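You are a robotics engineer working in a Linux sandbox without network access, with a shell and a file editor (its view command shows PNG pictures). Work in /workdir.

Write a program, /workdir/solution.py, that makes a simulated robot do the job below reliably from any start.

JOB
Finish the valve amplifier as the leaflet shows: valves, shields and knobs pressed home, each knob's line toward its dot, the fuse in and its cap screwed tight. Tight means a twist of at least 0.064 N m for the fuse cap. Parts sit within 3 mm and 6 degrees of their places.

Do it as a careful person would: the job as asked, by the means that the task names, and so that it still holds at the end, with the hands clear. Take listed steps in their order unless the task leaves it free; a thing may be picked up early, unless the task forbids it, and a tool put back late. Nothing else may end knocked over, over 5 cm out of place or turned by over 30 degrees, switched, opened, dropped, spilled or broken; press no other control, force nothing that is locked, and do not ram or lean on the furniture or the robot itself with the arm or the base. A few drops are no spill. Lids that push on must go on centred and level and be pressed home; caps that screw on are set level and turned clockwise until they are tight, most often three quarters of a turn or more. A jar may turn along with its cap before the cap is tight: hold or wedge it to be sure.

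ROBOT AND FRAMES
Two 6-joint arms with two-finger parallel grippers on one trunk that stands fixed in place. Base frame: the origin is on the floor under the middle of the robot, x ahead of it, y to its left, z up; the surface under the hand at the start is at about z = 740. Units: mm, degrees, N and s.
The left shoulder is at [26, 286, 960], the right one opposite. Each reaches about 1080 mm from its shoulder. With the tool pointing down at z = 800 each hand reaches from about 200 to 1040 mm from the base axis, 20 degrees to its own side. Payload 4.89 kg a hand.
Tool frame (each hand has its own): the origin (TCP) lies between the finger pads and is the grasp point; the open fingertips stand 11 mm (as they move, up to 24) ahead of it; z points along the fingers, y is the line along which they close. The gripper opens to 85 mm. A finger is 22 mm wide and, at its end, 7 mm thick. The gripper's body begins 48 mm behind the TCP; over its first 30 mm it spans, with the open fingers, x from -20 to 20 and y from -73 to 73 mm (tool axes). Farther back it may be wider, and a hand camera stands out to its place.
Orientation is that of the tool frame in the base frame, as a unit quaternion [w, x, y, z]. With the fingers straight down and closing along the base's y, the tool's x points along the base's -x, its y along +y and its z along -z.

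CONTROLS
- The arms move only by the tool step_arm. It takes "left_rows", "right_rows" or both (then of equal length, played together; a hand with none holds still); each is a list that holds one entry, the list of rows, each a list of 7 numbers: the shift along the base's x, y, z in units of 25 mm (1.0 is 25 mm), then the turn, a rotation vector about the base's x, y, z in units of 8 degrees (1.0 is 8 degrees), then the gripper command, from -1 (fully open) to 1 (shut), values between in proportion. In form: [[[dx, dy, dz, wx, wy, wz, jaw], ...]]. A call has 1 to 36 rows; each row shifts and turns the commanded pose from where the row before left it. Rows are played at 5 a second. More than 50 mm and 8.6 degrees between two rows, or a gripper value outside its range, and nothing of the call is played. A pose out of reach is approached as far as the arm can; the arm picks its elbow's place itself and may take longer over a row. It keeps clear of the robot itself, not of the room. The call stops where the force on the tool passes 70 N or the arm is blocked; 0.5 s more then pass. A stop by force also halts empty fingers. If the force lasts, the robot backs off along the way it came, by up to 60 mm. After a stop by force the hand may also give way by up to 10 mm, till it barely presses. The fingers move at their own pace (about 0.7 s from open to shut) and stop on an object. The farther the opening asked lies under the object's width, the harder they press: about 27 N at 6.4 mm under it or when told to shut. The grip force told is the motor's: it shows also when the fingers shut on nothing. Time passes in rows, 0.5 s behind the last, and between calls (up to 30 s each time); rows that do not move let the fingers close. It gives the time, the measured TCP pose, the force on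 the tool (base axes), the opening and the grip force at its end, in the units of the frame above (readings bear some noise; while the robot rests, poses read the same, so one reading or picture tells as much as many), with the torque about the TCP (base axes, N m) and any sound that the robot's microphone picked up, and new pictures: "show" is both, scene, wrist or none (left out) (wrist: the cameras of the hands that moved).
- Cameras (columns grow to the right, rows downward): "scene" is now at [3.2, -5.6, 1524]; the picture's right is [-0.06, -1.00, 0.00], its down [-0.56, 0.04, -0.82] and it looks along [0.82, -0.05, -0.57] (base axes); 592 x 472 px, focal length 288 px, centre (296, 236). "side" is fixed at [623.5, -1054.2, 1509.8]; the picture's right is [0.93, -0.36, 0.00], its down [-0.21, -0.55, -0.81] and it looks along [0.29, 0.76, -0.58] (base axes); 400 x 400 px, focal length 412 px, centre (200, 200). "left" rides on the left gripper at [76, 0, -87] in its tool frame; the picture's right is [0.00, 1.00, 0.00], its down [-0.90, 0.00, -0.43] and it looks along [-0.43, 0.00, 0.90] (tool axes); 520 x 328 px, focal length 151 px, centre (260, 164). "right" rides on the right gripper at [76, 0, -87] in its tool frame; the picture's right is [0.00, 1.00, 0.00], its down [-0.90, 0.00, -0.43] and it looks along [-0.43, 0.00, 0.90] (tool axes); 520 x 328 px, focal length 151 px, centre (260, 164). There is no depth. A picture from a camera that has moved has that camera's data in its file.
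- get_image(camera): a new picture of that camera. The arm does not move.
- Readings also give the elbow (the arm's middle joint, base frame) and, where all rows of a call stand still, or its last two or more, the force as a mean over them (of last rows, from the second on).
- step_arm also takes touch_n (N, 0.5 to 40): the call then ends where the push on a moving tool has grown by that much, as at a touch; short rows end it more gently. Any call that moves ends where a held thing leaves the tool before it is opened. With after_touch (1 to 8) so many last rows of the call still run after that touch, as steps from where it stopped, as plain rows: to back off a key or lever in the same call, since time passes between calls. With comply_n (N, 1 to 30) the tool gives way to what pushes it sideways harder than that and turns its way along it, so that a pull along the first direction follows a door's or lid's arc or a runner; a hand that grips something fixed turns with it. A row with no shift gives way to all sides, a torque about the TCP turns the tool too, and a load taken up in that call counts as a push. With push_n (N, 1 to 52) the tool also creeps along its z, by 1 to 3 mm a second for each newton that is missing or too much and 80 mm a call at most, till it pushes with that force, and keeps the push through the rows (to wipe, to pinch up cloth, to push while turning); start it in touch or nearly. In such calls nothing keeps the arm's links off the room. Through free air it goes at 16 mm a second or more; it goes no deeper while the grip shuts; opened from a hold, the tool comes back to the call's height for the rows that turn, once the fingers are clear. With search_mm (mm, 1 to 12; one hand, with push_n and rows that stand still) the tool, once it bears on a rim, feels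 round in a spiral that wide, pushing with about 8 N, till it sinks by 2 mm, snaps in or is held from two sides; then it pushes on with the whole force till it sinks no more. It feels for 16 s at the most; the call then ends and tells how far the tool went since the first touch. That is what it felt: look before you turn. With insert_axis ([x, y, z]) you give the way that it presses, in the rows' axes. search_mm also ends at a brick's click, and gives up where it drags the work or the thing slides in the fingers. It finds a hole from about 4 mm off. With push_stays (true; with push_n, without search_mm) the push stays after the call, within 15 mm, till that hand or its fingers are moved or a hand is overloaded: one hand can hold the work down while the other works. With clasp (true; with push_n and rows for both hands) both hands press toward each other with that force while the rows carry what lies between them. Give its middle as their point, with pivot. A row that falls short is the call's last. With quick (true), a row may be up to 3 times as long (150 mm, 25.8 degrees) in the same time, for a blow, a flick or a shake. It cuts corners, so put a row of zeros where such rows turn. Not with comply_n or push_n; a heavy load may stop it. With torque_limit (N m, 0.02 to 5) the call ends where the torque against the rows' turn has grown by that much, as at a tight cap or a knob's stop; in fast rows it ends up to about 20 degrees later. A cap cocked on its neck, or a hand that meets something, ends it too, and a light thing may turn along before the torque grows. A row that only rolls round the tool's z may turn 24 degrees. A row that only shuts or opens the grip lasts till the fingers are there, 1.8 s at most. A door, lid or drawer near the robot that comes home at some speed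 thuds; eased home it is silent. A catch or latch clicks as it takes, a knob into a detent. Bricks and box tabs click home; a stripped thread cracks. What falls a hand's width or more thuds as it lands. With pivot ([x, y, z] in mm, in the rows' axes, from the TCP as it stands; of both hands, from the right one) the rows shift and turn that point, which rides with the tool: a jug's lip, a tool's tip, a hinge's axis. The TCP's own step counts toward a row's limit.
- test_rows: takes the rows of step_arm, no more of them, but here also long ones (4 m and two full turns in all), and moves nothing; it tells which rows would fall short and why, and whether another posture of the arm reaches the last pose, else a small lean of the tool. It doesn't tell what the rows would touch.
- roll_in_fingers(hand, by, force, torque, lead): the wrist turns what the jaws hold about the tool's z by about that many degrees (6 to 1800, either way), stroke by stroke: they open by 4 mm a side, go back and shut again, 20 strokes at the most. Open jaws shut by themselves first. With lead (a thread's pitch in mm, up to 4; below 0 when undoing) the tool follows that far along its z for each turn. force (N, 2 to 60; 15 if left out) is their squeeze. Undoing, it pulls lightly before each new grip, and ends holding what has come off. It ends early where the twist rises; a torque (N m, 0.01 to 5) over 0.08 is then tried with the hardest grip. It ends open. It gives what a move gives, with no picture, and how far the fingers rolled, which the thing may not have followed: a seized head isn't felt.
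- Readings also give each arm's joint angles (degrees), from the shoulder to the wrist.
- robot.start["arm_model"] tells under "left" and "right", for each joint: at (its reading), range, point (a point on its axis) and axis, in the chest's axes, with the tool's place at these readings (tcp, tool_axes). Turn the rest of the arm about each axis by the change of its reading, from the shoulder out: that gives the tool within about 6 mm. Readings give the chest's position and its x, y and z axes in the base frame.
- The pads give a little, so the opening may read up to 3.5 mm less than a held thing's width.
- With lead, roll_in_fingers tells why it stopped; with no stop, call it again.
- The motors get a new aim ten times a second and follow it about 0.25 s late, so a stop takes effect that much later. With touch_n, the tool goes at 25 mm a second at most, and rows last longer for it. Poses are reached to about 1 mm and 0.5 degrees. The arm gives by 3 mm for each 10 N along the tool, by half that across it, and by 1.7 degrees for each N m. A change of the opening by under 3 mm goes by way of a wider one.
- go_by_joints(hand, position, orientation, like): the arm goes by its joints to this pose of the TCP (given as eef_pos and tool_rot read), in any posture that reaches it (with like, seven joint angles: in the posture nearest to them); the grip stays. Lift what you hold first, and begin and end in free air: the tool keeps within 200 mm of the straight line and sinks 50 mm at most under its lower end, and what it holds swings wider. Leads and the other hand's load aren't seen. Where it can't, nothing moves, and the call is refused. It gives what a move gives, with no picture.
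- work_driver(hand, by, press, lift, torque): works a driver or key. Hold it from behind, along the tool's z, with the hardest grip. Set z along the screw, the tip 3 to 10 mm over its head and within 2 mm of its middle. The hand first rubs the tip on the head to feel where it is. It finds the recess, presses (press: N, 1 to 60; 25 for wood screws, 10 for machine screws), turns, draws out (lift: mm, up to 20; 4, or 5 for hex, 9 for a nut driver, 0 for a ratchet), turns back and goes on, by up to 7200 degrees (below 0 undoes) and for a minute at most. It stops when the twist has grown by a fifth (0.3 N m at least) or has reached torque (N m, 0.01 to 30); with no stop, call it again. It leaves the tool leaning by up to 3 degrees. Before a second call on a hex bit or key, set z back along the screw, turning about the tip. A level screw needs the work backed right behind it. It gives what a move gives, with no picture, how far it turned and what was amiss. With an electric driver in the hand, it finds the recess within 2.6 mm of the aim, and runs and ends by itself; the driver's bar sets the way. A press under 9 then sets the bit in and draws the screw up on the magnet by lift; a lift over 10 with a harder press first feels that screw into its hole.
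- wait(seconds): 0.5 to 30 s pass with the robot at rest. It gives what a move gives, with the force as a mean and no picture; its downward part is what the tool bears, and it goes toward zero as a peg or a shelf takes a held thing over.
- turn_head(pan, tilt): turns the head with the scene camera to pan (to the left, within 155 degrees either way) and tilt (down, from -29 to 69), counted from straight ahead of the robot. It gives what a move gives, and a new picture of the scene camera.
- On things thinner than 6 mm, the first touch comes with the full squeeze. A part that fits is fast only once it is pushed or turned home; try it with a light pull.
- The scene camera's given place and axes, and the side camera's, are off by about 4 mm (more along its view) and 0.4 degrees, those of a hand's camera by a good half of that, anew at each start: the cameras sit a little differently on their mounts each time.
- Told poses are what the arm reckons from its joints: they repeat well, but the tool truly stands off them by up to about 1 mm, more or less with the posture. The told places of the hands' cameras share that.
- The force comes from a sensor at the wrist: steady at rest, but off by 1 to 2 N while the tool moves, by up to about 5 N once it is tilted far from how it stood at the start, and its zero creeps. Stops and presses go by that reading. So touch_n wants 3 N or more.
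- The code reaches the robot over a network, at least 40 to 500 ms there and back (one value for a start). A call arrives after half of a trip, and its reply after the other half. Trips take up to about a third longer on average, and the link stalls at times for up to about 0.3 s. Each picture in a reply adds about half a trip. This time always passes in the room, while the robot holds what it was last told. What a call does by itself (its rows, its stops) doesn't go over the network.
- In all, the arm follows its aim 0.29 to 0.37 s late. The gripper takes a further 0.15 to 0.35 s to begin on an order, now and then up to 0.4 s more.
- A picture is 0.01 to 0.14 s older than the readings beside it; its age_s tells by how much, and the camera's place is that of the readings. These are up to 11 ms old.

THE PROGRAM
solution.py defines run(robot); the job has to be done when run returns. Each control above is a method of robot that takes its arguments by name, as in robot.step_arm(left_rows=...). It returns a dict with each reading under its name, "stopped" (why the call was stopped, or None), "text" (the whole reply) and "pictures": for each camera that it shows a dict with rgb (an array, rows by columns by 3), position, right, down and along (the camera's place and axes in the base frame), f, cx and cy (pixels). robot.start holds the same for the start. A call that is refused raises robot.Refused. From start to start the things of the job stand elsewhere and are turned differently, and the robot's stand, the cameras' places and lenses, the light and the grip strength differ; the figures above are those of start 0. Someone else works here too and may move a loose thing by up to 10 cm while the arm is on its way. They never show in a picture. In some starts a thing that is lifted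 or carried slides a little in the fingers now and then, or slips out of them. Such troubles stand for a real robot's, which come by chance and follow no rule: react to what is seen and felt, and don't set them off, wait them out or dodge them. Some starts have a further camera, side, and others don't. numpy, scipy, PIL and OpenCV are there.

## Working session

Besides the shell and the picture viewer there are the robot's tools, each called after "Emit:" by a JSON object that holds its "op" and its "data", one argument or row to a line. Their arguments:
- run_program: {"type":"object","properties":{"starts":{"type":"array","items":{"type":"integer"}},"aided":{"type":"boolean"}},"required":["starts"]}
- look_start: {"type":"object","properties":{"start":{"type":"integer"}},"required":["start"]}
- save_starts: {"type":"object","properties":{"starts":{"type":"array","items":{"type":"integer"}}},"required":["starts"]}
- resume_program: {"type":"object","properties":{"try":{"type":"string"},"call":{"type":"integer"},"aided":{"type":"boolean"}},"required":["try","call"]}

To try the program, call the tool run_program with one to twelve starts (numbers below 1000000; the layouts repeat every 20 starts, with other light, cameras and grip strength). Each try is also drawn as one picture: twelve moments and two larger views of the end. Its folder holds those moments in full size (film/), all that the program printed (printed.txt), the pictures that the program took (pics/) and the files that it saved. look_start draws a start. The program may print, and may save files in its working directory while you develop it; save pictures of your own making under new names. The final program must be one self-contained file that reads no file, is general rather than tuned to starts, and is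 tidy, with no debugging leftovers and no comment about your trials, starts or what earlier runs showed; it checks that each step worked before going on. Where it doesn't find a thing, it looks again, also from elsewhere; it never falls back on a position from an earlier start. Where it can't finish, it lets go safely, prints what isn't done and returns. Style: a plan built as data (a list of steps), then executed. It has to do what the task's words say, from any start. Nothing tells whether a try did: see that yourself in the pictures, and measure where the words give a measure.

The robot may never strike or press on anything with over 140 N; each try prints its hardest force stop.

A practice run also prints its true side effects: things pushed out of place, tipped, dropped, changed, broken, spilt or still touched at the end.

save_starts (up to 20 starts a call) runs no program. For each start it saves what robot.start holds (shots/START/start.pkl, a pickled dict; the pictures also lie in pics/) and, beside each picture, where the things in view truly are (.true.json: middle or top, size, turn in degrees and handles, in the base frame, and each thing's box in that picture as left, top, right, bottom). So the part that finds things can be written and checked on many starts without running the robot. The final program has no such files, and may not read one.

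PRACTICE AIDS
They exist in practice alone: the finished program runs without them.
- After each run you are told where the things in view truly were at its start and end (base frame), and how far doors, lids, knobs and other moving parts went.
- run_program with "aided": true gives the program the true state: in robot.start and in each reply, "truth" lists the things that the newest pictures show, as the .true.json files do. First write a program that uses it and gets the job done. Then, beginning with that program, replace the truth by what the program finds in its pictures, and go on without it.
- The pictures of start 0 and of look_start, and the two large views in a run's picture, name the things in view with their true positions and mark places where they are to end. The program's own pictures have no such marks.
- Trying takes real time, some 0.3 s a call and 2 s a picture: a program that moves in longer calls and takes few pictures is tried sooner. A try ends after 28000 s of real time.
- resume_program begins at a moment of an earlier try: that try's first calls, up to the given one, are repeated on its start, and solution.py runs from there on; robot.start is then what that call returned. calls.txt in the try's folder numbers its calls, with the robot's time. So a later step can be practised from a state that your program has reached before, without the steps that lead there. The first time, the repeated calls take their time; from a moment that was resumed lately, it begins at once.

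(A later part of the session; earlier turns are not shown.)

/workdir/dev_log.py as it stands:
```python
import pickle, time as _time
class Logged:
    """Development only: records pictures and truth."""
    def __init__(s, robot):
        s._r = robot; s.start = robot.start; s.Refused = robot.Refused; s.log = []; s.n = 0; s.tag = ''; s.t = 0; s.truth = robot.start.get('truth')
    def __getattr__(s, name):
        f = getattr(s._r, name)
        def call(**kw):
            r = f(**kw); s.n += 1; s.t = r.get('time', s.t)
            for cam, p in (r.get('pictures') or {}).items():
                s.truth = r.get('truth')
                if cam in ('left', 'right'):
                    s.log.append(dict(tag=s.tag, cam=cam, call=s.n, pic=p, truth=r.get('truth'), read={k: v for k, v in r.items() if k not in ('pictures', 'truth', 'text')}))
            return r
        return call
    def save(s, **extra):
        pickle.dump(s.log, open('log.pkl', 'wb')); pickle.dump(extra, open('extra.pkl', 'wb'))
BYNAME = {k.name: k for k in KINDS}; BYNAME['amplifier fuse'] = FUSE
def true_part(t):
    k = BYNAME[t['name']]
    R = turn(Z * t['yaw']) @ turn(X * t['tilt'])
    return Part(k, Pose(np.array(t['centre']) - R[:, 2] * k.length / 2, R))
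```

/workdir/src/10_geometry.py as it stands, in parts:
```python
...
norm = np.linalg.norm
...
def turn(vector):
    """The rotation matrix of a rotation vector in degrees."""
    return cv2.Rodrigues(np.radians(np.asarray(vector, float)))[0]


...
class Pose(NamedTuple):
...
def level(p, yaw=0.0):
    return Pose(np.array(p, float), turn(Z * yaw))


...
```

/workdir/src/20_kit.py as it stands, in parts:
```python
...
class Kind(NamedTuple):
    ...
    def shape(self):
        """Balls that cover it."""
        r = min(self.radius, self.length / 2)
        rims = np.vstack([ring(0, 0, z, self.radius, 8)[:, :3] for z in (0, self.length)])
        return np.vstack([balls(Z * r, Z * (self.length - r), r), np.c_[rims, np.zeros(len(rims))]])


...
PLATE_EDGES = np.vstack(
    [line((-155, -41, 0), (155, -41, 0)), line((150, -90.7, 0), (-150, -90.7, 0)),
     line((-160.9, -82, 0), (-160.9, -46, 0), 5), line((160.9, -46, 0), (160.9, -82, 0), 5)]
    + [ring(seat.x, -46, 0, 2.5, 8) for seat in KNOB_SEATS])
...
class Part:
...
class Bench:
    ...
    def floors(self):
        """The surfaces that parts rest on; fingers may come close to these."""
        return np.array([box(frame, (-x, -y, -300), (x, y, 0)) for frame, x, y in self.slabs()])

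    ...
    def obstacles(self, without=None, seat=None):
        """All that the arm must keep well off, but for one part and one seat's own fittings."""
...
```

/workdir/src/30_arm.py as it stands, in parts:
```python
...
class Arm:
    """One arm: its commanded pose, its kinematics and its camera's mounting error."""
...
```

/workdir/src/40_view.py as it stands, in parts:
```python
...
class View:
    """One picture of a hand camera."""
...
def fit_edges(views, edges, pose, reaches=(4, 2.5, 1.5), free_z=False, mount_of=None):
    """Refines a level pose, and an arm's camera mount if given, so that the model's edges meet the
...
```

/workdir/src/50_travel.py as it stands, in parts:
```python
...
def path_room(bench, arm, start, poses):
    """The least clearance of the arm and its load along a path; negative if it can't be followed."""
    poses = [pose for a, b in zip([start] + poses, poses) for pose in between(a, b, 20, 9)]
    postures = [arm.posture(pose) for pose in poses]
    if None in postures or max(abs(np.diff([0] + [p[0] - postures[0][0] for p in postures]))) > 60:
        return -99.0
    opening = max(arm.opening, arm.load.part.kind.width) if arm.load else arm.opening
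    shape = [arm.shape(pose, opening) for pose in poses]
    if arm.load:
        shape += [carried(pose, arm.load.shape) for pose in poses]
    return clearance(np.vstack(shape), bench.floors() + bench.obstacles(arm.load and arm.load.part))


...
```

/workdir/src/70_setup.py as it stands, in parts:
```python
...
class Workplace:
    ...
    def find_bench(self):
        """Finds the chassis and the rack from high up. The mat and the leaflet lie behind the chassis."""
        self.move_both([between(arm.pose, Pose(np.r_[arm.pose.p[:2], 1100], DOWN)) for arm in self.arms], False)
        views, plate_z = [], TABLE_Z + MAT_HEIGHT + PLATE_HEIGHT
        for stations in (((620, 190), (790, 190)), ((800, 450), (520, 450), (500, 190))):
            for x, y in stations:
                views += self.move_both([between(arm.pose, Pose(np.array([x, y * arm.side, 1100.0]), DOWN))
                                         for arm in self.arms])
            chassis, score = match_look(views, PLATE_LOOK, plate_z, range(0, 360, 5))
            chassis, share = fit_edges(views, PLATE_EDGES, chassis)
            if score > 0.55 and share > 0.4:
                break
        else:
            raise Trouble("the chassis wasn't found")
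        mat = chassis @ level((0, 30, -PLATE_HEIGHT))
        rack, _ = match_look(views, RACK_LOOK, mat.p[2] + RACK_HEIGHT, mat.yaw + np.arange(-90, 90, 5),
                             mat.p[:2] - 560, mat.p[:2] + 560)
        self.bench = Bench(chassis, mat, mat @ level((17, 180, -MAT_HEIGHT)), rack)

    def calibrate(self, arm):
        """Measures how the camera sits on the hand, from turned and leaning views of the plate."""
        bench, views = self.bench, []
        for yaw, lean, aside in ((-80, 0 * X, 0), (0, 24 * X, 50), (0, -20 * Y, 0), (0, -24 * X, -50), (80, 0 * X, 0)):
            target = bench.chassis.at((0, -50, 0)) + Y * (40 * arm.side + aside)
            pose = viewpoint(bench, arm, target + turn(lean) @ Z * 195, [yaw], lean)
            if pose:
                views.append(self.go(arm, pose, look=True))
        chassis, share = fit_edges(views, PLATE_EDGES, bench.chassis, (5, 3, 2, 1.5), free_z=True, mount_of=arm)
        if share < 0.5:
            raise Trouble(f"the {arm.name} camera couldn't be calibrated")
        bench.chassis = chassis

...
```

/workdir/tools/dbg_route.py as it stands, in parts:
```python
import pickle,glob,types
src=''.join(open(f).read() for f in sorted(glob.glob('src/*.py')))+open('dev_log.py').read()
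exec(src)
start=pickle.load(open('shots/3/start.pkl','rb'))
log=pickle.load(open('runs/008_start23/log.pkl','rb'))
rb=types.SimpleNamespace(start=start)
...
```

```bash
cd /workdir && cat tools/train.py; cat v/summ.txt | cut -c1-260 | head -60
```

```text
"""python3 train.py OUT STEPS [INIT] [LR]; two worker processes"""
import os; os.environ['OPENBLAS_NUM_THREADS']='1'
import sys,glob,pickle,time,numpy as np,cv2,multiprocessing as mp
from scipy.linalg.blas import sgemm
cv2.setNumThreads(0); F=np.float32
A,B,C=24,32,40
SHAPES=dict(a1=(9,14,A),a2=(9,A,A),b1=(9,A,B),b2=(9,B,B),c1=(9,B,C),c2=(9,C,C),c3=(9,C,C),u1=(1,C,4*B),d=(9,B,B),u2=(1,B,4*A),e=(9,A,A),out=(1,A,14))
def conv(x,w,b,dil=1,relu=True):
    n,h,wd,c=x.shape
    if len(w)==1:
        y=(x.reshape(-1,c)@w[0]+b).reshape(n,h,wd,-1); return y,(x,None,0)
    H,W=h+dil,wd+dil; m=dil*W+dil; M=n*H*W
    buf=np.zeros((M+2*m,c),F); buf[m:m+M].reshape(n,H,W,c)[:,:h,:wd]=x
    y=np.empty((M,w.shape[2]),F); y[:]=b
    for k in range(9):
        o=m+(k//3-1)*dil*W+(k%3-1)*dil
        sgemm(1.,w[k].T,buf[o:o+M].T,1.,y.T,overwrite_c=1)
    y=np.maximum(y.reshape(n,H,W,-1)[:,:h,:wd],0)
    return y,(buf,y,dil)
def back(g,w,cache,need=True):
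    buf,y,dil=cache; n,h,wd,co=g.shape
    if y is None:
        g2=g.reshape(-1,co); return (g2@w[0].T).reshape(n,h,wd,-1),(buf.reshape(len(g2),-1).T@g2)[None],np.ones(len(g2),F)@g2
    H,W=h+dil,wd+dil; m=dil*W+dil; M=n*H*W
    gb=np.zeros((M+2*m,co),F); G=gb[m:m+M]; np.multiply(g,y>0,out=G.reshape(n,H,W,co)[:,:h,:wd])
    gw=np.empty_like(w); gx=np.zeros((M,w.shape[1]),F) if need else None
    for k in range(9):
        o=(k//3-1)*dil*W+(k%3-1)*dil
        gw[k]=buf[m+o:m+o+M].T@G
        if need: sgemm(1.,np.ascontiguousarray(w[k].T).T,gb[m-o:m-o+M].T,1.,gx.T,overwrite_c=1)
    return (gx.reshape(n,H,W,-1)[:,:h,:wd] if need else None),gw,np.ones(M,F)@G
def pool(x): return np.maximum(np.maximum(x[:,::2,::2],x[:,1::2,::2]),np.maximum(x[:,::2,1::2],x[:,1::2,1::2]))
def unpool(g,x,p):
    n,h,w,c=g.shape; return ((x.reshape(n,h,2,w,2,c)==p[:,:,None,:,None])*g[:,:,None,:,None]).reshape(x.shape)
def spread(x): n,h,w,c=x.shape; return x.reshape(n,h,w,2,2,c//4).transpose(0,1,3,2,4,5).reshape(n,2*h,2*w,c//4)
def fold(x): n,h,w,c=x.shape; return x.reshape(n,h//2,2,w//2,2,c).transpose(0,1,3,2,4,5).reshape(n,h//2,w//2,4*c)
def forward(P,x):
    K={}
    def L(n,x,d=1): y,K[n]=conv(x,P[n],P[n+'_b'],d); return y
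    a=L('a2',L('a1',x)); pa=pool(a); b=L('b2',L('b1',pa)); pb=pool(b); c=L('c1',pb); c=c+L('c2',c,2); c=c+L('c3',c,4)
    d=L('d',b+spread(L('u1',c))); e=L('e',a+spread(L('u2',d))); K['x']=(a,pa,b,pb)
    return L('out',e),K
def backward(P,K,g):
    G={}; a,pa,b,pb=K['x']
    def L(n,g,need=True): gx,G[n],G[n+'_b']=back(g,P[n],K[n],need); return gx
    ga=L('e',L('out',g)); gb=L('d',L('u2',fold(ga))); gc=L('u1',fold(gb)); gc=gc+L('c3',gc); gc=gc+L('c2',gc)
    gb=gb+unpool(L('c1',gc),b,pb); ga=ga+unpool(L('b1',L('b2',gb)),a,pa); L('a1',L('a2',ga),False)
    return G
N=112
GX,GY=np.meshgrid(np.arange(N//2)*2+.5-(N-1)/2,np.arange(N//2)*2+.5-(N-1)/2); GX=GX.astype(F); GY=GY.astype(F)
def crop(r,img,rng,centre,z0):
    s=np.exp(rng.uniform(np.log(1.0),np.log(1.35))); a=rng.uniform(0,2*np.pi); fl=rng.choice([-1,1])
    E=np.array([[np.cos(a),np.sin(a)],[-fl*np.sin(a),fl*np.cos(a)]]); Cc=r['C']; H=Cc[2]-z0
    o=centre-(N-1)/2*s*(E[0]+E[1])
    Km=np.array([[r['f'],0,r['c'][0]],[0,r['f'],r['c'][1]],[0,0,1]])
    Hm=Km@r['R'].T@np.array([[*(s*E[0]),0],[*(s*E[1]),0],[*(o-Cc[:2]),-H]]).T
    if min((Hm@[x,y,1])[2] for x in(0,N) for y in(0,N))<8: return None
    im=cv2.warpPerspective(img,Hm,(N,N),flags=cv2.INTER_CUBIC|cv2.WARP_INVERSE_MAP,borderValue=(128,128,128)).astype(F)
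    im=np.maximum(im,1)/F(255)
    g=im.mean(2,keepdims=True); im=np.maximum(g+(im-g)*F(rng.uniform(.75,1.25)),F(.002))
    im=im**F(np.exp(rng.normal()*.15))*np.exp(rng.normal()*.17+rng.normal(size=3)*.06).astype(F)
    if rng.random()<.3: im=cv2.GaussianBlur(im,(0,0),rng.uniform(.4,1.1))
    if rng.random()<.4: im+=cv2.resize(rng.standard_normal((80,80,3),F),(N,N))*F(rng.uniform(0,.03))
    im=(np.clip(im,0,1)-F(.45))*F(3)
    u=E@(centre-Cc[:2])/H
    x=np.concatenate([fold(im[None])[0],(GX*F(s/H)+F(u[0]))[...,None],(GY*F(s/H)+F(u[1]))[...,None]],2)
    T=np.zeros((N//2,N//2,14),F); Wt=np.ones_like(T)
    for k in r['kp']:
        if Cc[2]-k[3]<15: continue
        q=E@(Cc[:2]+(k[1:3]-Cc[:2])*H/(Cc[2]-k[3])-centre)/s
        if abs(q).max()>N/2+25: continue
        d2=(GX-F(q[0]))**2+(GY-F(q[1]))**2; ch=int(k[0])
        if k[4]==1 and abs(q).max()<N/2-3: np.maximum(T[...,ch],np.exp(-d2/F(2*2.4**2)),out=T[...,ch])
        else: Wt[d2<(10**2 if k[4]>=0 else 45**2),ch//2*2:ch//2*2+2]=0
    Wt[T>.05]=1
    return x,T,Wt
def load():
    D=[]
    for f in sorted(glob.glob('/workdir/data/*.pkl')):
        if not any(h in f for h in os.environ.get('HOLD','@').split(',')): D+=pickle.load(open(f,'rb'))
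    for r in D:
        k=r['kp']; d=k[:,1:4]-r['C']; tan=np.hypot(d[:,0],d[:,1])/np.maximum(-d[:,2],1); kind=k[:,0]//2
        r['w']=(k[:,4]==1)*(tan<1.6)*(np.linalg.norm(d,axis=1)<500)*np.where(k[:,5]>10,3,1)*np.array([1,1.3,.7,1,.8,1.5,2])[kind.astype(int)]*np.where(np.linalg.norm(d,axis=1)<230,2.,1)
    return D
def batches(D,rng,n):
    pw=np.array([r['w'].sum()+2 for r in D]); pw/=pw.sum(); pool_=[]
    while True:
        while len(pool_)<60:
            r=D[rng.choice(len(D),p=pw)]; img=cv2.imdecode(r['jpg'],1)
            for _ in range(3):
                Cc=r['C']
                if rng.random()<.75 and r['w'].sum()>0:
                    k=r['kp'][rng.choice(len(r['w']),p=r['w']/r['w'].sum())]; z0=min((k[8] if rng.random()<.6 else 772)+rng.uniform(-15,15),Cc[2]-50)
                    if Cc[2]-k[3]<25: continue
                    c=Cc[:2]+(k[1:3]-Cc[:2])*(Cc[2]-z0)/(Cc[2]-k[3])+rng.uniform(-42,42,2)
                else:
                    z0=min(rng.uniform(755,830),Cc[2]-50); d=r['R']@[(rng.uniform(0,520)-r['c'][0])/r['f'],(rng.uniform(0,230)-r['c'][1])/r['f'],1]
                    if -d[2]<.6*np.hypot(d[0],d[1]): continue
                    c=Cc[:2]+d[:2]*(Cc[2]-z0)/-d[2]
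                s=crop(r,img,rng,c,z0)
                if s: pool_.append(s)
        out=[pool_.pop(rng.integers(len(pool_))) for _ in range(n)]
        yield [np.stack(v) for v in zip(*out)]
def ortho(G):
    X=G/(np.linalg.norm(G)+1e-9); t=X.shape[0]>X.shape[1]; X=X.T if t else X
    for _ in range(5): A_=X@X.T; X=3.4445*X+(-4.775*A_+2.0315*A_@A_)@X
    return X.T if t else X
def quant(w,levels):
    s=np.abs(w).max((0,1),keepdims=True)/levels; return (np.round(w/s)*s).astype(F)
def work(rank,shared,bar,out,steps,init,lr0,D):
    rng=np.random.default_rng(0); P={}
    for n,s in SHAPES.items():
        P[n]=(rng.standard_normal(s)*np.sqrt(2/(s[0]*s[1]))*(.3 if n in('c2','c3','u1','u2','out') else 1)).astype(F); P[n+'_b']=np.zeros(s[2],F)
    P['out_b']-=7
    if init: P=pickle.load(open(init,'rb'))
    names=list(P); sz=np.cumsum([0]+[P[n].size for n in names]); S=np.frombuffer(shared,F).reshape(2,2,-1)
    m={n:0*P[n] for n in P}; v={n:0*P[n] for n in P}; gen=batches(D,np.random.default_rng([rank,int(time.time())]),8); t0=time.time(); acc=[]; gn=None
    for it in range(1,steps+1):
        G=None; data=next(gen)
        for i in range(0,8,4):
            x,T,Wt=(d[i:i+4] for d in data)
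            z,K=forward(P,x); p=1/(1+np.exp(-np.clip(z,-25,25))); g=(p-T)*Wt*(1+T)
            acc.append((float((g*(p-T)).sum()),float((T*T*(1+T)).sum())))
            g=backward(P,K,g); G=g if G is None else {n:G[n]+g[n] for n in g}
        S[it%2,rank,:sz[-1]]=np.concatenate([G[n].ravel() for n in names]); bar.wait(); tot=S[it%2].sum(0)
        nr=float(np.linalg.norm(tot)); gn=nr if gn is None else .98*gn+.02*min(nr,3*gn); tot*=F(min(1,2*gn/nr))
        lr=lr0*min(1,it/100)*min(1,(1-it/steps)/.7+.01)
        for i,n in enumerate(names):
            g=tot[sz[i]:sz[i+1]].reshape(P[n].shape)
            if n.endswith('_b') or n=='out':
                m[n]=.9*m[n]+.1*g; v[n]=.99*v[n]+.01*g*g; P[n]-=F(lr*.4)*m[n]/(np.sqrt(v[n]/(1-.99**it))+1e-8)
            else:
                m[n]=.95*m[n]+g; u=ortho((g+.95*m[n]).reshape(-1,g.shape[2])).reshape(g.shape)
                P[n]*=F(1-lr*.012); P[n]-=F(lr*max(1,g.shape[2]/g.shape[0]/g.shape[1])**.5)*u
        if rank==0 and (it%250==0 or it==20):
            a=np.sum(acc,0); acc=[]; print(it,'rel %.3f'%(a[0]/a[1]),'%.0fs'%(time.time()-t0),flush=True); pickle.dump(P,open(out,'wb'))
    if rank==0: pickle.dump(P,open(out,'wb'))
if __name__=='__main__':
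    D=load(); n=sum(int(np.prod(s))+s[2] for s in SHAPES.values()); print(len(D),n,flush=True)
    shared=mp.RawArray('f',4*n); bar=mp.Barrier(2); a=sys.argv
    args=(shared,bar,a[1],int(a[2]),a[3] if len(a)>3 and a[3]!='-' else None,float(a[4]) if len(a)>4 else .012,D)
    p=mp.Process(target=work,args=(1,*args)); p.start(); work(0,*args); p.join()
== 0 ['scene', 'right', 'left', 'side'] [537.4, 158.3, 1085.9] [522.6, -203.3, 1047.3] [-3.6, 34.4] [-0.1, -0.1, 960.0] 151.0 151.0 288.2
    amplifier chassis [760.0, -70.0, 800.0] [330.0, 190.0, 102.0] -90.0 0 [749.0, 851.0] 
    control knob [659.0, -440.0, 758.0] [26.0, 26.0, 19.0] 16.0 0 [749.0, 768.0] 
    control knob [735.0, -536.0, 749.0] [26.0, 26.0, 19.0] -103.0 0 [740.0, 759.0] 
    control knob [776.0, -408.0, 758.0] [26.0, 26.0, 19.0] 26.0 0 [749.0, 768.0] 
    control knob [784.0, -310.0, 758.0] [26.0, 26.0, 19.0] -102.0 0 [749.0, 768.0] 
    fuse cap [923.0, -469.0, 761.0] [23.0, 23.0, 25.0] -142.0 0 [749.0, 774.0] 
    power valve [676.0, 282.0, 799.0] [32.0, 32.0, 100.0] 83.0 0 [749.0, 849.0] 
    power valve [906.0, -11.0, 799.0] [32.0, 32.0, 100.0] 127.0 0 [749.0, 849.0] 
    rectifier valve [906.0, 101.0, 789.0] [32.0, 32.0, 80.0] -60.0 0 [749.0, 829.0] 
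    small valve [735.0, 225.0, 788.0] [21.0, 21.0, 58.0] -90.0 0 [759.0, 817.0] 
    small valve [800.0, 225.0, 788.0] [21.0, 21.0, 58.0] -90.0 0 [759.0, 817.0] 
    small valve [865.0, 225.0, 788.0] [21.0, 21.0, 58.0] -90.0 0 [759.0, 817.0] 
    valve rack [785.0, 195.0, 757.0] [110.0, 230.0, 17.0] -90.0 0 [749.0, 766.0] 
    valve shield [900.0, -227.0, 781.0] [29.0, 29.0, 64.0] 43.0 0 [749.0, 812.0] 
    valve shield [921.0, -102.0, 781.0] [29.0, 29.0, 64.0] -124.0 0 [749.0, 812.0] 
    valve shield [932.0, -379.0, 781.0] [29.0, 29.0, 64.0] -180.0 0 [749.0, 812.0] 
== 1 ['scene', 'right', 'left', 'side'] [488.7, 358.2, 1112.5] [558.1, -51.8, 1061.7] None [-0.0, -0.1, 960.0] 151.0 151.0 477.0
    amplifier chassis [660.0, 80.0, 800.0] [330.0, 190.0, 102.0] -90.0 0 [749.0, 851.0] 
    amplifier project board [690.0, 80.0, 744.0] [800.0, 330.0, 9.0] -90.0 0 [740.0, 749.0] 
    control knob [540.0, -116.0, 758.0] [26.0, 26.0, 19.0] 166.0 0 [749.0, 768.0] 
    control knob [654.0, -270.0, 758.0] [26.0, 26.0, 19.0] -74.0 0 [749.0, 768.0] 
    control knob [791.0, -12.0, 758.0] [26.0, 26.0, 19.0] 113.0 0 [749.0, 768.0] 
    control knob [804.0, 100.0, 758.0] [26.0, 26.0, 19.0] 88.0 0 [749.0, 768.0] 
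    fuse cap [584.0, -307.0, 761.0] [23.0, 23.0, 25.0] 13.0 0 [749.0, 774.0] 
    power valve [494.0, 398.0, 761.0] [32.0, 32.0, 100.0] -87.0 98 [735.0, 786.0] 
    power valve [514.0, 324.0, 790.0] [32.0, 32.0, 100.0] -99.0 0 [740.0, 840.0] 
    rectifier valve [577.0, 451.0, 789.0] [32.0, 32.0, 80.0] 77.0 0 [749.0, 829.0] 
    small valve [635.0, 375.0, 788.0] [21.0, 21.0, 58.0] -90.0 0 [759.0, 817.0] 
    small valve [700.0, 375.0, 788.0] [21.0, 21.0, 58.0] -90.0 0 [759.0, 817.0] 
    small valve [765.0, 375.0, 788.0] [21.0, 21.0, 58.0] -90.0 0 [759.0, 817.0] 
    valve shield [537.0, -55.0, 781.0] [29.0, 29.0, 64.0] 177.0 0 [749.0, 812.0] 
    valve shield [599.0, -131.0, 781.0] [29.0, 29.0, 64.0] 53.0 0 [749.0, 812.0] 
    valve shield [788.0, -160.0, 781.0] [29.0, 29.0, 64.0] 19.0 0 [749.0, 812.0] 
== 2 ['scene', 'right', 'left', 'side'] [598.8, 408.8, 1019.5] [551.5, -97.7, 1065.9] [1.2, 44.3] [0.1, -0.0, 959.9] 151.0 151.0 253.3
    amplifier chassis [760.0, 80.0, 800.0] [330.0, 190.0, 102.0] -90.0 0 [749.0, 851.0] 
    control knob [586.0, -36.0, 749.0] [26.0, 26.0, 19.0] 73.0 0 [740.0, 759.0] 
    control knob [909.0, -202.0, 758.0] [26.0, 26.0, 19.0] 49.0 0 [749.0, 768.0] 
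    control knob [916.0, -311.0, 758.0] [26.0, 26.0, 19.0] 147.0 0 [749.0, 768.0] 
    control knob [935.0, -154.0, 758.0] [26.0, 26.0, 19.0] -104.0 0 [749.0, 768.0] 
    fuse cap [735.0, -242.0, 761.0] [23.0, 23.0, 25.0] -95.0 0 [749.0, 774.0] 
    power valve [832.0, 444.0, 799.0] [32.0, 32.0, 100.0] 46.0 0 [749.0, 849.0] 
    power valve [929.0, 142.0, 799.0] [32.0, 32.0, 100.0] 176.0 0 [749.0, 849.0] 
    rectifier valve [606.0, 109.0, 780.0] [32.0, 32.0, 80.0] -109.0 0 [740.0, 820.0] 
    small valve [735.0, 375.0, 788.0] [21.0, 21.0, 58.0] -90.0 0 [759.0, 817.0] 
    small valve [800.0, 375.0, 788.0] [21.0, 21.0, 58.0] -90.0 0 [759.0, 817.0] 
    small valve [865.0, 375.0, 788.0] [21.0, 21.0, 58.0] -90.0 0 [759.0, 817.0] 
    valve rack [785.0, 345.0, 757.0] [110.0, 230.0, 17.0] -90.0 0 [749.0, 766.0] 
    valve shield [607.0, -363.0, 772.0] [29.0, 29.0, 64.0] 139.0 0 [740.0, 803.0] 
    valve shield [760.0, -118.0, 781.0] [29.0, 29.0, 64.0] -35.0 0 [749.0, 812.0] 
    valve shield [830.0, -311.0, 781.0] [29.0, 29.0, 64.0] 165.0 0 [749.0, 812.0] 
== 3 ['scene', 'right', 'left', 'side'] [621.3, 280.0, 1042.7] [572.8, -189.8, 1074.1] None [0.1, 0.1, 960.2] 151.0 151.0 488.2
    amplifier chassis [710.0, -70.0, 800.0] [330.0, 190.0, 102.0] -90.0 0 [749.0, 851.0] 
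    control knob [547.0, -157.0, 752.0] [26.0, 26.0, 19.0] -91.0 98 [735.0, 769.0] 
    control knob [840.0, -25.0, 758.0] [26.0, 26.0, 19.0] -112.0 0 [749.0, 768.0] 
    control knob [847.0, -160.0, 758.0] [26.0, 26.0, 19.0] -167.0 0 [749.0, 768.0] 
    control knob [860.0, -346.0, 758.0] [26.0, 26.0, 19.0] -62.0 0 [749.0, 768.0] 
    fuse cap [558.0, -107.0, 752.0] [23.0, 23.0, 25.0] 19.0 0 [740.0, 765.0] 
    power valve [931.0, 211.0, 761.0] [32.0, 32.0, 100.0] 110.0 99 [733.0, 789.0] 
    power valve [975.0, 177.0, 755.0] [32.0, 32.0, 100.0] -95.0 91 [736.0, 775.0] 
```

View /workdir/start0/pics/000_side.png

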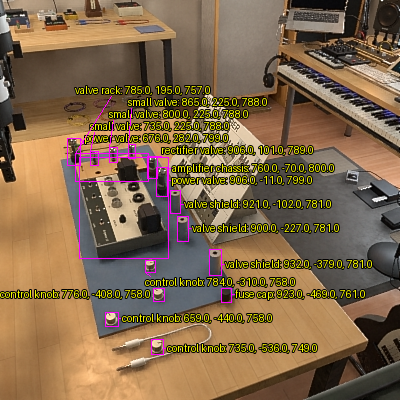

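```bash
cd /workdir && ls runs; ls runs/007* runs/008* | head -60
```

```text
002_start4
003_start6
004_start18
005_start0
006_start0
007_start0
008_start23
008_start26
009_start23
009_start24
009_start26
010_start20
010_start21
010_start22
010_start25
010_start27
010_start28
010_start29
010_start31
010_start33
010_start36
010_start38
010_start39
011_start30
011_start32
011_start34
011_start35
011_start37
runs/007_start0:
calls.txt
film
film.png
log.pkl
pics
printed.txt
solution.py

runs/008_start23:
calls.txt
extra.pkl
film
film.png
log.pkl
pics
printed.txt
solution.py

runs/008_start26:
calls.txt
extra.pkl
film
film.png
log.pkl
pics
printed.txt
solution.py
```

```bash
cd /workdir && cat runs/007_start0/solution.py | head -90; cat runs/007_start0/printed.txt | cut -c1-700 | head -60
```

```text
import numpy as np, pickle, cv2
from scipy.spatial.transform import Rotation as Rot
def qR(q): return Rot.from_quat([q[1],q[2],q[3],q[0]]).as_matrix()
def Rq(R):
    q=Rot.from_matrix(R).as_quat(); return [q[3],q[0],q[1],q[2]]
def rot(axis,deg): return Rot.from_rotvec(np.radians(deg)*np.array(axis,float)/np.linalg.norm(axis)).as_matrix()
DOWN=np.diag([-1.,1,-1])
X,Y,Z=np.eye(3)
class R_:
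    def __init__(s,robot):
        s.r=robot; s.last=robot.start; s.jaw={'left':-1,'right':-1}; s.n=0; s.log=[]
    def pose(s,h): return np.array(s.last[h+'_eef_pos']),qR(s.last[h+'_tool_rot'])
    def move(s,h,p,R=None,jaw=None,step=40,astep=8,hold=0,**kw):
        p0,R0=s.pose(h)
        if R is None: R=R0
        if jaw is not None: s.jaw[h]=jaw
        d=np.array(p,float)-p0; w=np.degrees(Rot.from_matrix(R@R0.T).as_rotvec())
        n=max(1,int(np.ceil(max(np.linalg.norm(d)/step,np.linalg.norm(w)/astep))))
        rows=[[*(d/n/25),*(w/n/8),s.jaw[h]] for _ in range(n)]+[[0,0,0,0,0,0,s.jaw[h]]]*hold
        while rows:
            s.last=s.r.step_arm(**{h+'_rows':[[[float(x) for x in r] for r in rows[:36]]]},**kw); rows=rows[36:]
            if s.last['stopped']: print('STOP',s.last['stopped']); break
        return s.last
    def shot(s,cam,tag=''):
        r=s.r.get_image(camera=cam)
        p=r['pictures'][cam]
        s.log.append(dict(tag=tag,cam=cam,pic=p,read={k:v for k,v in s.last.items() if k not in('pictures','arm_model')},truth=r.get('truth')))
        return p
    def save(s,name='log.pkl'): pickle.dump(s.log,open(name,'wb'))
def brief(r,h,tag):
    d=r.last; w=np.degrees(Rot.from_matrix(qR(d[h+'_tool_rot'])@DOWN.T).as_rotvec()).round(1)
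    print(tag,d[h+'_eef_pos'],w,'F',d[h+'_ft_force'],'T',d[h+'_ft_torque'][2],'op',d[h+'_opening'],[l[:110] for l in d['text'].split('\n') if not l.startswith(('left_','right_','time','chest','head','left joints','right joints'))] or '')
def exact(r,h,p,R,n=3,tag=None,**kw):
    for i in range(n):
        r.move(h,p,R,**kw)
        if tag: brief(r,h,tag)
def truth(r,name,cam='side'):
    t=r.r.get_image(camera=cam)['truth']
    print([(x['name'],x['centre'],x['yaw'],x['tilt'],x['foot_top_z']) for x in t if name in x['name']])
def rows(r,h,rw,tag=None,**kw):
    r.last=r.r.step_arm(**{h+'_rows':[[[float(a) for a in [x[0]/25,x[1]/25,x[2]/25,x[3]/8,x[4]/8,x[5]/8,r.jaw[h]]] for x in rw]]},**kw)
    if tag: brief(r,h,tag)
O=[0]*6
def jaw(r,h,j,tag=None):
    r.jaw[h]=j; rows(r,h,[O]*3,tag)
def run(robot):
    r=R_(robot); h='right'; r.jaw[h]=0.15
    rows(r,h,[O],'start')
    for i in range(3):
        r.last=robot.roll_in_fingers(hand=h,by=360,force=15,torque=0.1,lead=1.5); brief(r,h,'roll'); truth(r,'fuse')
        if r.last['stopped'] or '360' not in r.last['text'].split('rolled')[1]: break
    print([k for k in r.last]); print(r.last['stopped'])
    jaw(r,h,1,'grip')
    for i in range(5):
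        rows(r,h,[[0,0,0,0,0,-1.5]]*2+[O]*2,'twist'); print(r.last['right_ft_torque'])
        if abs(r.last['right_ft_torque'][2])>.13: break
    jaw(r,h,0,'open'); truth(r,'fuse')
    r.move(h,[752,-155,950],DOWN)
    R=rot(Z,26+90)@DOWN
    r.move(h,[776,-408,950],R); exact(r,h,[776,-408,800],R,1); r.shot(h,'knob'); exact(r,h,[776,-408,779],R,1,'at')
    jaw(r,h,1,'grip'); r.move(h,[776,-408,900],R); r.shot(h,'knob'); r.move(h,[696,-145,900],DOWN);exact(r,h,[696,-145,845],DOWN,1,'over'); r.shot(h,'knob')
    rows(r,h,[[0,0,-2,0,0,0]]*12,'touch',touch_n=4)
    rows(r,h,[O]*5,'search',push_n=25,search_mm=4); truth(r,'knob',h)
    rows(r,h,[O]*5,'push',push_n=25)
    for i in range(2): rows(r,h,[[0,0,0,0,0,-3]]*2+[O]*2,'twist')
    truth(r,'knob',h)
    rows(r,h,[[0,0,1,0,0,0]]*2+[O]*2,'pull')
    jaw(r,h,0,'open'); r.move(h,[696,-145,880],DOWN); truth(r,'knob',h); r.shot(h,'knob')
    R=rot(Z,-102+90)@DOWN
    r.move(h,[696,-145,920],DOWN);r.move(h,[784,-310,920],R); exact(r,h,[784,-310,800],R,1); exact(r,h,[784,-310,779],R,1,'at')
    R=rot(Z,20)@DOWN
    jaw(r,h,1,'grip'); r.move(h,[784,-310,900]); r.move(h,[696,-80,900],R);exact(r,h,[697.5,-79,845],R,1,'over')
    rows(r,h,[O]*5,'search',push_n=25,search_mm=4); truth(r,'knob',h)
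    rows(r,h,[O]*5,'push',push_n=25)
    for i in range(2): rows(r,h,[[0,0,0,0,0,-5]]*2+[O]*2,'twist')
    jaw(r,h,0,'open'); r.move(h,[696,-80,880],DOWN); truth(r,'knob',h); r.shot(h,'knob')
    r.save()
start [751.7, -155.8, 836.8] [ 0.9 -1.3 -0.6] F [0.1, 0.3, -0.1] T 0.0 op 36.7 
roll [752.0, -155.6, 836.3] [ 0.3 -1.5  0.7] F [0.9, 0.5, -0.7] T -0.02 op 34.7 ['fingers rolled: 322.0', 'strokes: 5', 'stopped: the twist at the wrist rose to the torque asked for']
[('amplifier fuse', [752.0, -155.0, 809.0], -90.0, 0, [793.0, 825.0]), ('fuse cap', [752.0, -155.0, 817.0], -137.0, 0, [805.0, 830.0])]
['stopped', 'text', 'time', 'left_eef_pos', 'left_tool_rot', 'left_ft_force', 'left_mean force', 'left_ft_torque', 'left_opening', 'left_finger_force', 'left_joint angles', 'left_elbow', 'right_eef_pos', 'right_tool_rot', 'right_ft_force', 'right_mean force', 'right_ft_torque', 'right_opening', 'right_finger_force', 'right_joint angles', 'right_elbow', 'chest position', 'chest axes', 'head pan, tilt', 'fingers rolled', 'strokes', 'truth', 'pictures']
the twist at the wrist rose to the torque asked for
grip [752.0, -155.6, 836.3] [ 0.2 -1.5  0.6] F [1.1, 0.2, -0.2] T -0.06 op 22.4 
twist [752.0, -155.6, 836.3] [ 0.2 -1.4 -2.2] F [0.8, 0.5, 0.0] T 0.05 op 22.4 
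[-0.07, 0.14, 0.05]
twist [752.1, -155.6, 836.3] [ 0.2 -1.5 -4.8] F [1.2, -0.1, -1.0] T 0.21 op 22.7 
[-0.05, 0.08, 0.21]
open [752.1, -155.6, 836.3] [ 0.2 -1.5 -5.3] F [1.3, 0.2, -0.1] T -0.01 op 42.8 
[('amplifier fuse', [752.0, -155.0, 809.0], -90.0, 0, [793.0, 825.0]), ('fuse cap', [752.0, -155.0, 817.0], -141.0, 0, [805.0, 830.0])]
at [776.8, -407.7, 778.8] [ -0.3  -0.5 115.6] F [1.0, -0.2, 0.2] T 0.0 op 42.8 
grip [776.7, -407.9, 778.6] [ -0.3  -0.5 115.6] F [1.3, 0.6, -0.2] T -0.02 op 20.7 
over [696.3, -145.2, 844.2] [-0.6  0.5 -0.5] F [1.5, 0.0, -0.8] T 0.0 op 20.7 
touch [696.4, -145.3, 825.9] [-0.5  0.5 -0.5] F [1.4, -0.1, -1.7] T -0.02 op 20.7 ['heard: snap', 'stopped in row 12 (right hand): the force on the tool changed by as much as was asked; the commanded pose now ']
search [696.3, -145.4, 825.7] [-0.3 -0.1  0.1] F [1.1, 0.3, 0.5] T 0.0 op 20.7 ['the right tool went since the first touch: [-0.1, -0.1, -0.3]', 'stopped in row 5 (right hand): it sank and bears again, or is held from two sides; the commanded pose is now t']
[('control knob', [784.0, -310.0, 758.0], -102.0, 0, [749.0, 768.0]), ('control knob', [696.0, -145.0, 806.0], -90.0, 0, [796.0, 815.0]), ('control knob', [735.0, -536.0, 749.0], -103.0, 0, [740.0, 759.0]), ('control knob', [659.0, -440.0, 758.0], 16.0, 0, [749.0, 768.0])]
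push [696.6, -145.3, 824.5] [-0.2 -0.3  0.1] F [-5.7, -3.1, 25.2] T 0.01 op 20.7 
twist [696.7, -145.3, 824.4] [-0.2 -0.2 -6. ] F [-5.4, -2.6, 25.4] T 0.0 op 20.7 
twist [696.8, -145.4, 824.4] [ -0.2  -0.1 -11.9] F [-6.8, -3.3, 25.4] T -0.01 op 20.7 
[('control knob', [784.0, -310.0, 758.0], -102.0, 0, [749.0, 768.0]), ('control knob', [696.0, -145.0, 806.0], -101.0, 0, [796.0, 815.0]), ('control knob', [735.0, -536.0, 749.0], -103.0, 0, [740.0, 759.0]), ('control knob', [659.0, -440.0, 758.0], 16.0, 0, [749.0, 768.0])]
pull [696.9, -145.4, 824.4] [ -0.2   0.  -11.9] F [-5.7, -2.5, 21.0] T -0.01 op 20.7 
open [696.9, -145.5, 824.4] [ -0.2   0.  -12. ] F [0.9, 0.7, -0.2] T -0.01 op 43.1 
[('control knob', [784.0, -310.0, 758.0], -102.0, 0, [749.0, 768.0]), ('control knob', [696.0, -145.0, 806.0], -101.0, 0, [796.0, 815.0]), ('control knob', [735.0, -536.0, 749.0], -103.0, 0, [740.0, 759.0]), ('control knob', [659.0, -440.0, 758.0], 16.0, 0, [749.0, 768.0])]
at [784.5, -309.6, 778.9] [  0.    0.  -12.5] F [1.0, -0.1, -0.3] T 0.0 op 43.1 
grip [784.5, -309.7, 779.0] [  0.   -0.1 -12.5] F [1.3, 0.1, 0.1] T -0.01 op 20.7 
over [697.1, -79.3, 845.1] [-0.2  0.1 20.1] F [1.1, -0.1, -0.4] T -0.01 op 20.7 
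search [697.2, -80.2, 824.4] [-0.1  0.  20. ] F [1.3, -0.2, 2.4] T 0.01 op 20.7 ['the right tool went since the first touch: [-0.7, -0.9, -11.8]', 'heard: snap', 'stopped in row 5 (right hand): it sank and bears again, or is held from two sides; the commanded pose is now t']
[('control knob', [696.0, -80.0, 806.0], -69.0, 0, [796.0, 815.0]), ('control knob', [696.0, -145.0, 806.0], -101.0, 0, [796.0, 815.0]), ('control knob', [735.0, -536.0, 749.0], -103.0, 0, [740.0, 759.0]), ('control knob', [659.0, -440.0, 758.0], 16.0, 0, [749.0, 768.0])]
push [697.2, -80.2, 824.3] [-0.2 -0.1 20. ] F [-5.0, -3.3, 25.1] T 0.0 op 20.7 
twist [697.2, -80.2, 824.3] [-0.1 -0.3 10. ] F [-5.4, -2.0, 23.0] T 0.03 op 20.7 
twist [697.4, -80.3, 824.3] [-0.2 -0.3  0.3] F [-5.0, -3.1, 22.9] T 0.04 op 20.7 
open [697.4, -80.4, 824.3] [-0.2 -0.3  0.3] F [0.9, 0.3, 0.3] T -0.02 op 43.1 
[('control knob', [696.0, -80.0, 806.0], -88.0, 0, [796.0, 815.0]), ('control knob', [696.0, -145.0, 806.0], -101.0, 0, [796.0, 815.0]), ('control knob', [735.0, -536.0, 749.0], -103.0, 0, [740.0, 759.0]), ('control knob', [659.0, -440.0, 758.0], 16.0, 0, [749.0, 768.0])]
```

```bash
cd /workdir && cat runs/006_start0/printed.txt | cut -c1-420 | head -70; tail -3 nets/v1.log
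```

```text
start [751.7, 45.7, 944.8] [-0.3  0.5 -0.1] F [-0.2, 0.0, 0.0] T 0.0 op 84.8 
x+.5 [751.7, 45.8, 944.9] [-0.3  0.5 -0.1] F [0.2, 0.2, -0.4] T 0.0 op 84.8 
x+.5 [752.6, 45.6, 944.8] [-0.3  0.5 -0.1] F [-0.2, -0.7, -0.4] T 0.0 op 84.8 
x+.5 [752.6, 45.6, 944.9] [-0.3  0.5 -0.1] F [-0.4, -0.4, -0.3] T 0.0 op 84.8 
x+.5 [753.7, 45.4, 944.8] [-0.3  0.5 -0.1] F [-1.3, 0.1, -0.1] T 0.0 op 84.8 
x+.5 [753.6, 45.4, 944.8] [-0.3  0.5 -0.1] F [-1.1, -0.1, 0.3] T 0.01 op 84.8 
y-.5h [754.4, 45.4, 945.0] [-0.3  0.5 -0.1] F [-0.9, 0.3, 0.3] T 0.0 op 84.8 
y-.5h [754.4, 44.4, 945.1] [-0.3  0.5 -0.1] F [-0.8, -0.1, 0.5] T 0.0 op 84.8 
y-.5h [754.4, 44.4, 945.1] [-0.3  0.5 -0.1] F [-0.3, -0.2, 0.0] T 0.0 op 84.8 
y-.5h [754.4, 43.4, 944.9] [-0.3  0.5 -0.1] F [-0.4, -0.2, 0.3] T 0.0 op 84.8 
wx [754.4, 43.4, 944.9] [-0.3  0.5 -0.1] F [-0.6, 0.0, -0.2] T 0.0 op 84.8 
wx [754.3, 43.3, 944.9] [ 0.2  0.3 -0.1] F [-0.5, 0.0, 0.6] T 0.0 op 84.8 
wx [754.4, 43.3, 944.9] [ 0.2  0.3 -0.1] F [-0.1, 0.0, 0.2] T 0.0 op 84.8 
wx [754.4, 43.3, 945.0] [ 0.7  0.3 -0.1] F [0.3, -0.6, -0.1] T 0.0 op 84.8 
z20 [754.3, 43.1, 965.1] [ 0.7  0.3 -0.1] F [-0.4, 0.1, -0.3] T -0.01 op 84.8 
z20 [754.2, 43.5, 984.6] [ 0.7  0.3 -0.1] F [0.2, 0.0, 0.0] T -0.01 op 84.8 
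z20 [754.0, 43.4, 1004.6] [ 0.7  0.3 -0.1] F [0.1, 0.6, -0.5] T -0.01 op 84.8 
z20 [753.9, 43.3, 1024.3] [ 0.7  0.3 -0.1] F [-0.1, -0.6, -0.9] T 0.0 op 84.8 
z-20 slow [754.1, 43.1, 1004.6] [ 0.7  0.3 -0.1] F [-0.6, -0.7, 0.8] T -0.01 op 84.8 
z-20 slow [754.0, 43.3, 984.7] [ 0.7  0.3 -0.1] F [0.2, -0.8, 1.1] T 0.0 op 84.8 
z-20 slow [754.0, 43.4, 964.9] [ 0.7  0.3 -0.1] F [-0.4, -0.4, 0.8] T 0.01 op 84.8 
z-20 slow [754.1, 43.4, 944.8] [ 0.7  0.3 -0.1] F [0.1, -0.8, 0.2] T 0.0 op 84.8 
z-4 touch [754.2, 43.6, 940.9] [ 0.7  0.3 -0.1] F [-0.4, -0.6, 0.7] T 0.0 op 84.8 
z-4 touch [754.1, 43.3, 937.1] [ 0.7  0.3 -0.1] F [0.0, -0.4, 0.0] T 0.0 op 84.8 
z-4 touch [754.0, 43.2, 933.0] [ 0.7  0.3 -0.1] F [0.4, -0.9, 0.6] T 0.0 op 84.8 
at [900.0, -226.4, 799.9] [-0.3  0.5 -0.3] F [0.3, 0.3, -0.3] T -0.02 op 50.7 
grip [900.0, -226.5, 799.9] [-0.3  0.5 -0.3] F [0.6, -0.2, -0.7] T 0.0 op 28.3 
over [751.7, 45.2, 911.6] [0.  0.  0.1] F [0.4, 0.7, 0.2] T -0.02 op 28.3 
over [751.6, 45.2, 911.4] [0.  0.  0.1] F [0.8, 0.4, 0.3] T -0.01 op 28.3 
search [752.3, 44.5, 848.3] [-0.1  0.3 -0.3] F [0.1, 0.4, 1.4] T -0.01 op 28.3 ['the right tool went since the first touch: [0.4, -0.2, -0.7]', 'heard: snap', 'stopped in row 5 (right hand): it sank and bears again, or is held from two sides; the commanded pose is now t']
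push [753.2, 44.5, 841.2] [-0.1  0.  -0.3] F [-0.1, -2.6, 14.5] T -0.02 op 28.0 
[('valve shield', [921.0, -102.0, 781.0], -124.0, 0, [749.0, 812.0]), ('valve shield', [752.0, 45.0, 829.0], 44.0, 0, [797.0, 861.0]), ('valve shield', [932.0, -379.0, 781.0], -180.0, 0, [749.0, 812.0])]
at [688.2, 195.6, 801.8] [-0.1 -0.3  0. ] F [-0.4, -0.2, 0.1] T 0.0 op 25.2 
grip [688.1, 195.5, 801.7] [-0.1 -0.3  0. ] F [0.3, -0.3, -0.1] T 0.0 op 6.4 
over [751.9, -154.5, 871.8] [ 0.  -0.1  0. ] F [0.8, -0.2, 0.0] T -0.01 op 6.4 
over [751.6, -155.4, 871.6] [0.1 0.5 0. ] F [-0.1, 0.5, 0.1] T -0.01 op 6.4 
search [752.6, -157.1, 841.3] [0.9 0.6 0.1] F [0.0, 1.0, 0.9] T -0.02 op 6.4 ['the right tool went since the first touch: [0.3, -1.7, -0.3]', 'stopped in row 5 (right hand): it sank and bears again, or is held from two sides; the commanded pose is now t']
[('amplifier fuse', [752.0, -155.0, 809.0], -90.0, 0, [793.0, 825.0]), ('fuse cap', [923.0, -469.0, 761.0], -142.0, 0, [749.0, 774.0])]
at [923.0, -468.7, 778.9] [ 0.  -0.1  0. ] F [-0.1, 0.2, 0.2] T -0.02 op 42.8 
grip [922.9, -468.8, 778.4] [ 0.  -0.1  0. ] F [0.5, 0.2, 0.2] T -0.02 op 22.7 
over [752.1, -154.9, 862.5] [0.  0.1 0. ] F [0.7, 0.0, -0.5] T -0.02 op 22.7 
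over [752.1, -154.8, 861.6] [0.  0.1 0. ] F [0.8, 0.6, -0.2] T -0.01 op 22.7 
search [751.8, -155.7, 838.0] [ 0.2 -0.3 -0.6] F [1.1, -0.3, -0.2] T -0.01 op 22.7 ['the right tool went since the first touch: [-0.3, -0.1, -0.1]', 'stopped in row 5 (right hand): it sank and bears again, or is held from two sides; the commanded pose is now t']
[('fuse cap', [752.0, -155.0, 821.0], -141.0, 0, [809.0, 834.0])]
roll [752.3, -155.7, 838.0] [ 0.7 -0.5 -0.5] F [0.3, 0.2, 0.1] T -0.01 op 34.7 ['fingers rolled: 180.0', 'strokes: 3']
_opening: 34.7
right_finger_force: 0.1
right_joint angles: [10.3, 42.3, 0.0, 77.6, 120.4, 89.4, 10.7]
right_elbow: [339.8, -362.0, 1273.8]
chest position: [-0.1, -0.1, 960.0]
chest axes: [[1.0, 0.0, 0.0], [0.0, 1.0, 0.0], [0.0, 0.0, 1.0]]
head pan, tilt: [-3.6, 34.4]
fingers rolled: 180.0
strokes: 3
[('fuse cap', [752.0, -155.0, 821.0], 41.0, 0, [808.0, 833.0])]
roll [752.6, -155.9, 837.9] [ 0.8 -0.7 -0.7] F [0.4, 0.8, -0.7] T 0.0 op 34.7 ['fingers rolled: 180.0', 'strokes: 3']
_opening: 34.7
right_finger_force: 0.1
right_joint angles: [10.2, 42.2, 0.0, 77.8, 120.9, 89.3, 11.0]
right_elbow: [340.1, -362.0, 1275.1]
chest position: [-0.1, -0.1, 960.0]
chest axes: [[1.0, 0.0, 0.0], [0.0, 1.0, 0.0], [0.0, 0.0, 1.0]]
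head pan, tilt: [-3.6, 34.4]
fingers rolled: 180.0
strokes: 3
[('fuse cap', [752.0, -155.0, 820.0], -139.0, 0, [807.0, 832.0])]
roll [751.7, -156.0, 837.5] [ 0.9 -1.1 -0.7] F [0.5, 0.4, -0.1] T -0.02 op 34.7 ['fingers rolled: 180.0', 'strokes: 3']
_opening: 34.7
right_finger_force: 0.1
right_joint angles: [10.3, 42.0, 0.0, 78.5, 121.9, 89.3, 11.0]
17000 rel 0.365 1200s
17250 rel 0.348 1218s
17500 rel 0.346 1236s
```

```bash
cd /workdir && python3 - <<'E'
import re
p='src/50_travel.py'; s=open(p).read()
s=s.replace("bench.floors() + bench.obstacles(arm.load and arm.load.part))","np.vstack([bench.floors(), bench.obstacles(arm.load and arm.load.part)]))")
open(p,'w').write(s)
p='src/70_setup.py'; s=open(p).read()
s=s.replace("(5, 3, 2, 1.5), free_z=True, mount_of=arm)\n        if share < 0.5","(12, 8, 5, 3, 2, 1.5), free_z=True, mount_of=arm)\n        if share < 0.8")
s=s.replace("chassis, share = fit_edges(views, PLATE_EDGES, chassis)\n            if score > 0.55 and share > 0.4:","chassis, _ = fit_edges(views, PLATE_EDGES, chassis)\n            if score > 0.6:")
open(p,'w').write(s)
E
cat > tools/base.py <<'E'
import pickle,glob,types,sys,os,time
os.chdir('/workdir')
_src=''.join(open(f).read() for f in sorted(glob.glob('src/*.py')))+open('dev_log.py').read()
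open('/tmp/all_src.py','w').write(_src)
exec(compile(_src,'/tmp/all_src.py','exec'))
def load(run):
    log=pickle.load(open(run+'/log.pkl','rb')); ex=pickle.load(open(run+'/extra.pkl','rb'))
    return log,ex
class FakeArm:
    def __init__(s,name,mount=None): s.name=name; s.mount=np.zeros(6) if mount is None else mount.copy()
    reading=Arm.reading; measured=Arm.measured
def fake_arms(mounts=None,run=None):
    return {n:FakeArm(n,mounts[run,n] if mounts else None) for n in('left','right')}
def view_of(l,arms):
    a=arms[l['cam']]; a.reply=l['read']; return View(l['pic'],a)
def true_chassis(log):
    for l in log:
        for t in l['truth'] or []:
            if t['name']=='amplifier chassis': return level((*t['centre'][:2],794),t['yaw'])
def sheet(ims,cols,path='v/a.png'):
    h=max(i.shape[0] for i in ims); w=max(i.shape[1] for i in ims)
    rows=(len(ims)+cols-1)//cols; out=np.zeros((rows*h,cols*w,3),np.uint8)
    for k,i in enumerate(ims): out[k//cols*h:k//cols*h+i.shape[0],k%cols*w:k%cols*w+i.shape[1]]=np.clip(i,0,255)
    cv2.imwrite(path,out[...,::-1])
STATIC=sorted(glob.glob('runs/009_*')+glob.glob('runs/010_*')+glob.glob('runs/011_*'),key=lambda r:int(r.split('start')[1]))
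HEAD={(975,177):-3,(931,211):-1,(547,-157):179,(770,209):-90,(568,268):178,(571,-222):-179,(658,-400):97,(494,398):184,(755,-357):-88,(734,-460):-88,(835,-286):-12,(941,-295):0,
(505,89):181,(547,-149):180,(712,-446):-88,(748,116):-89,(820,341):52,(881,223):-1,(788,-428):-105,(639,450):92,(954,-230):2,(934,-165):-5,(480,-167):178,(677,-357):-69}
def part_of(t,extra={}):
    k=BYNAME[t['name']]; c=np.array(t['centre']); h=t['yaw']-90; known=t['tilt']<3 or t['tilt']>177
    for (x,y),v in {**HEAD,**extra}.items():
        if np.hypot(x-c[0],y-c[1])<4 and not known: h=v; known=True
    R=turn(Z*h)@turn(Y*t['tilt']) if t['tilt'] else turn(Z*t['yaw'])
    if t['tilt']==0:
        for z in (740,749,753,759):
            if abs(c[2]-k.length/2-z)<1.1: c[2]=z+k.length/2
    p=Part(k,Pose(c-R[:,2]*k.length/2,R)); p.known=known; p.yaw=t['yaw']; return p
def true_parts(log):
    seen={}
    for l in log:
        for t in l['truth']:
            if t['name'] in BYNAME:
                key=next((k for k in seen if k[0]==t['name'] and norm(np.subtract(k[1],t['centre']))<5),(t['name'],tuple(t['centre'])))
                seen.setdefault(key,t)
    return [part_of(t) for t in seen.values()]
E
python3 -c "
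import pickle
m=pickle.load(open('v/mounts.pkl','rb')); k=list(m)[0]; print(k,m[k])"; sleep 420; tail -2 nets/v1.log
```

```text
('runs/009_start23', 'left') [-0.58659572  0.21438711  2.01678815 -0.05225453  0.12236224  0.10615362]
23750 rel 0.257 1675s
24000 rel 0.263 1694s
```

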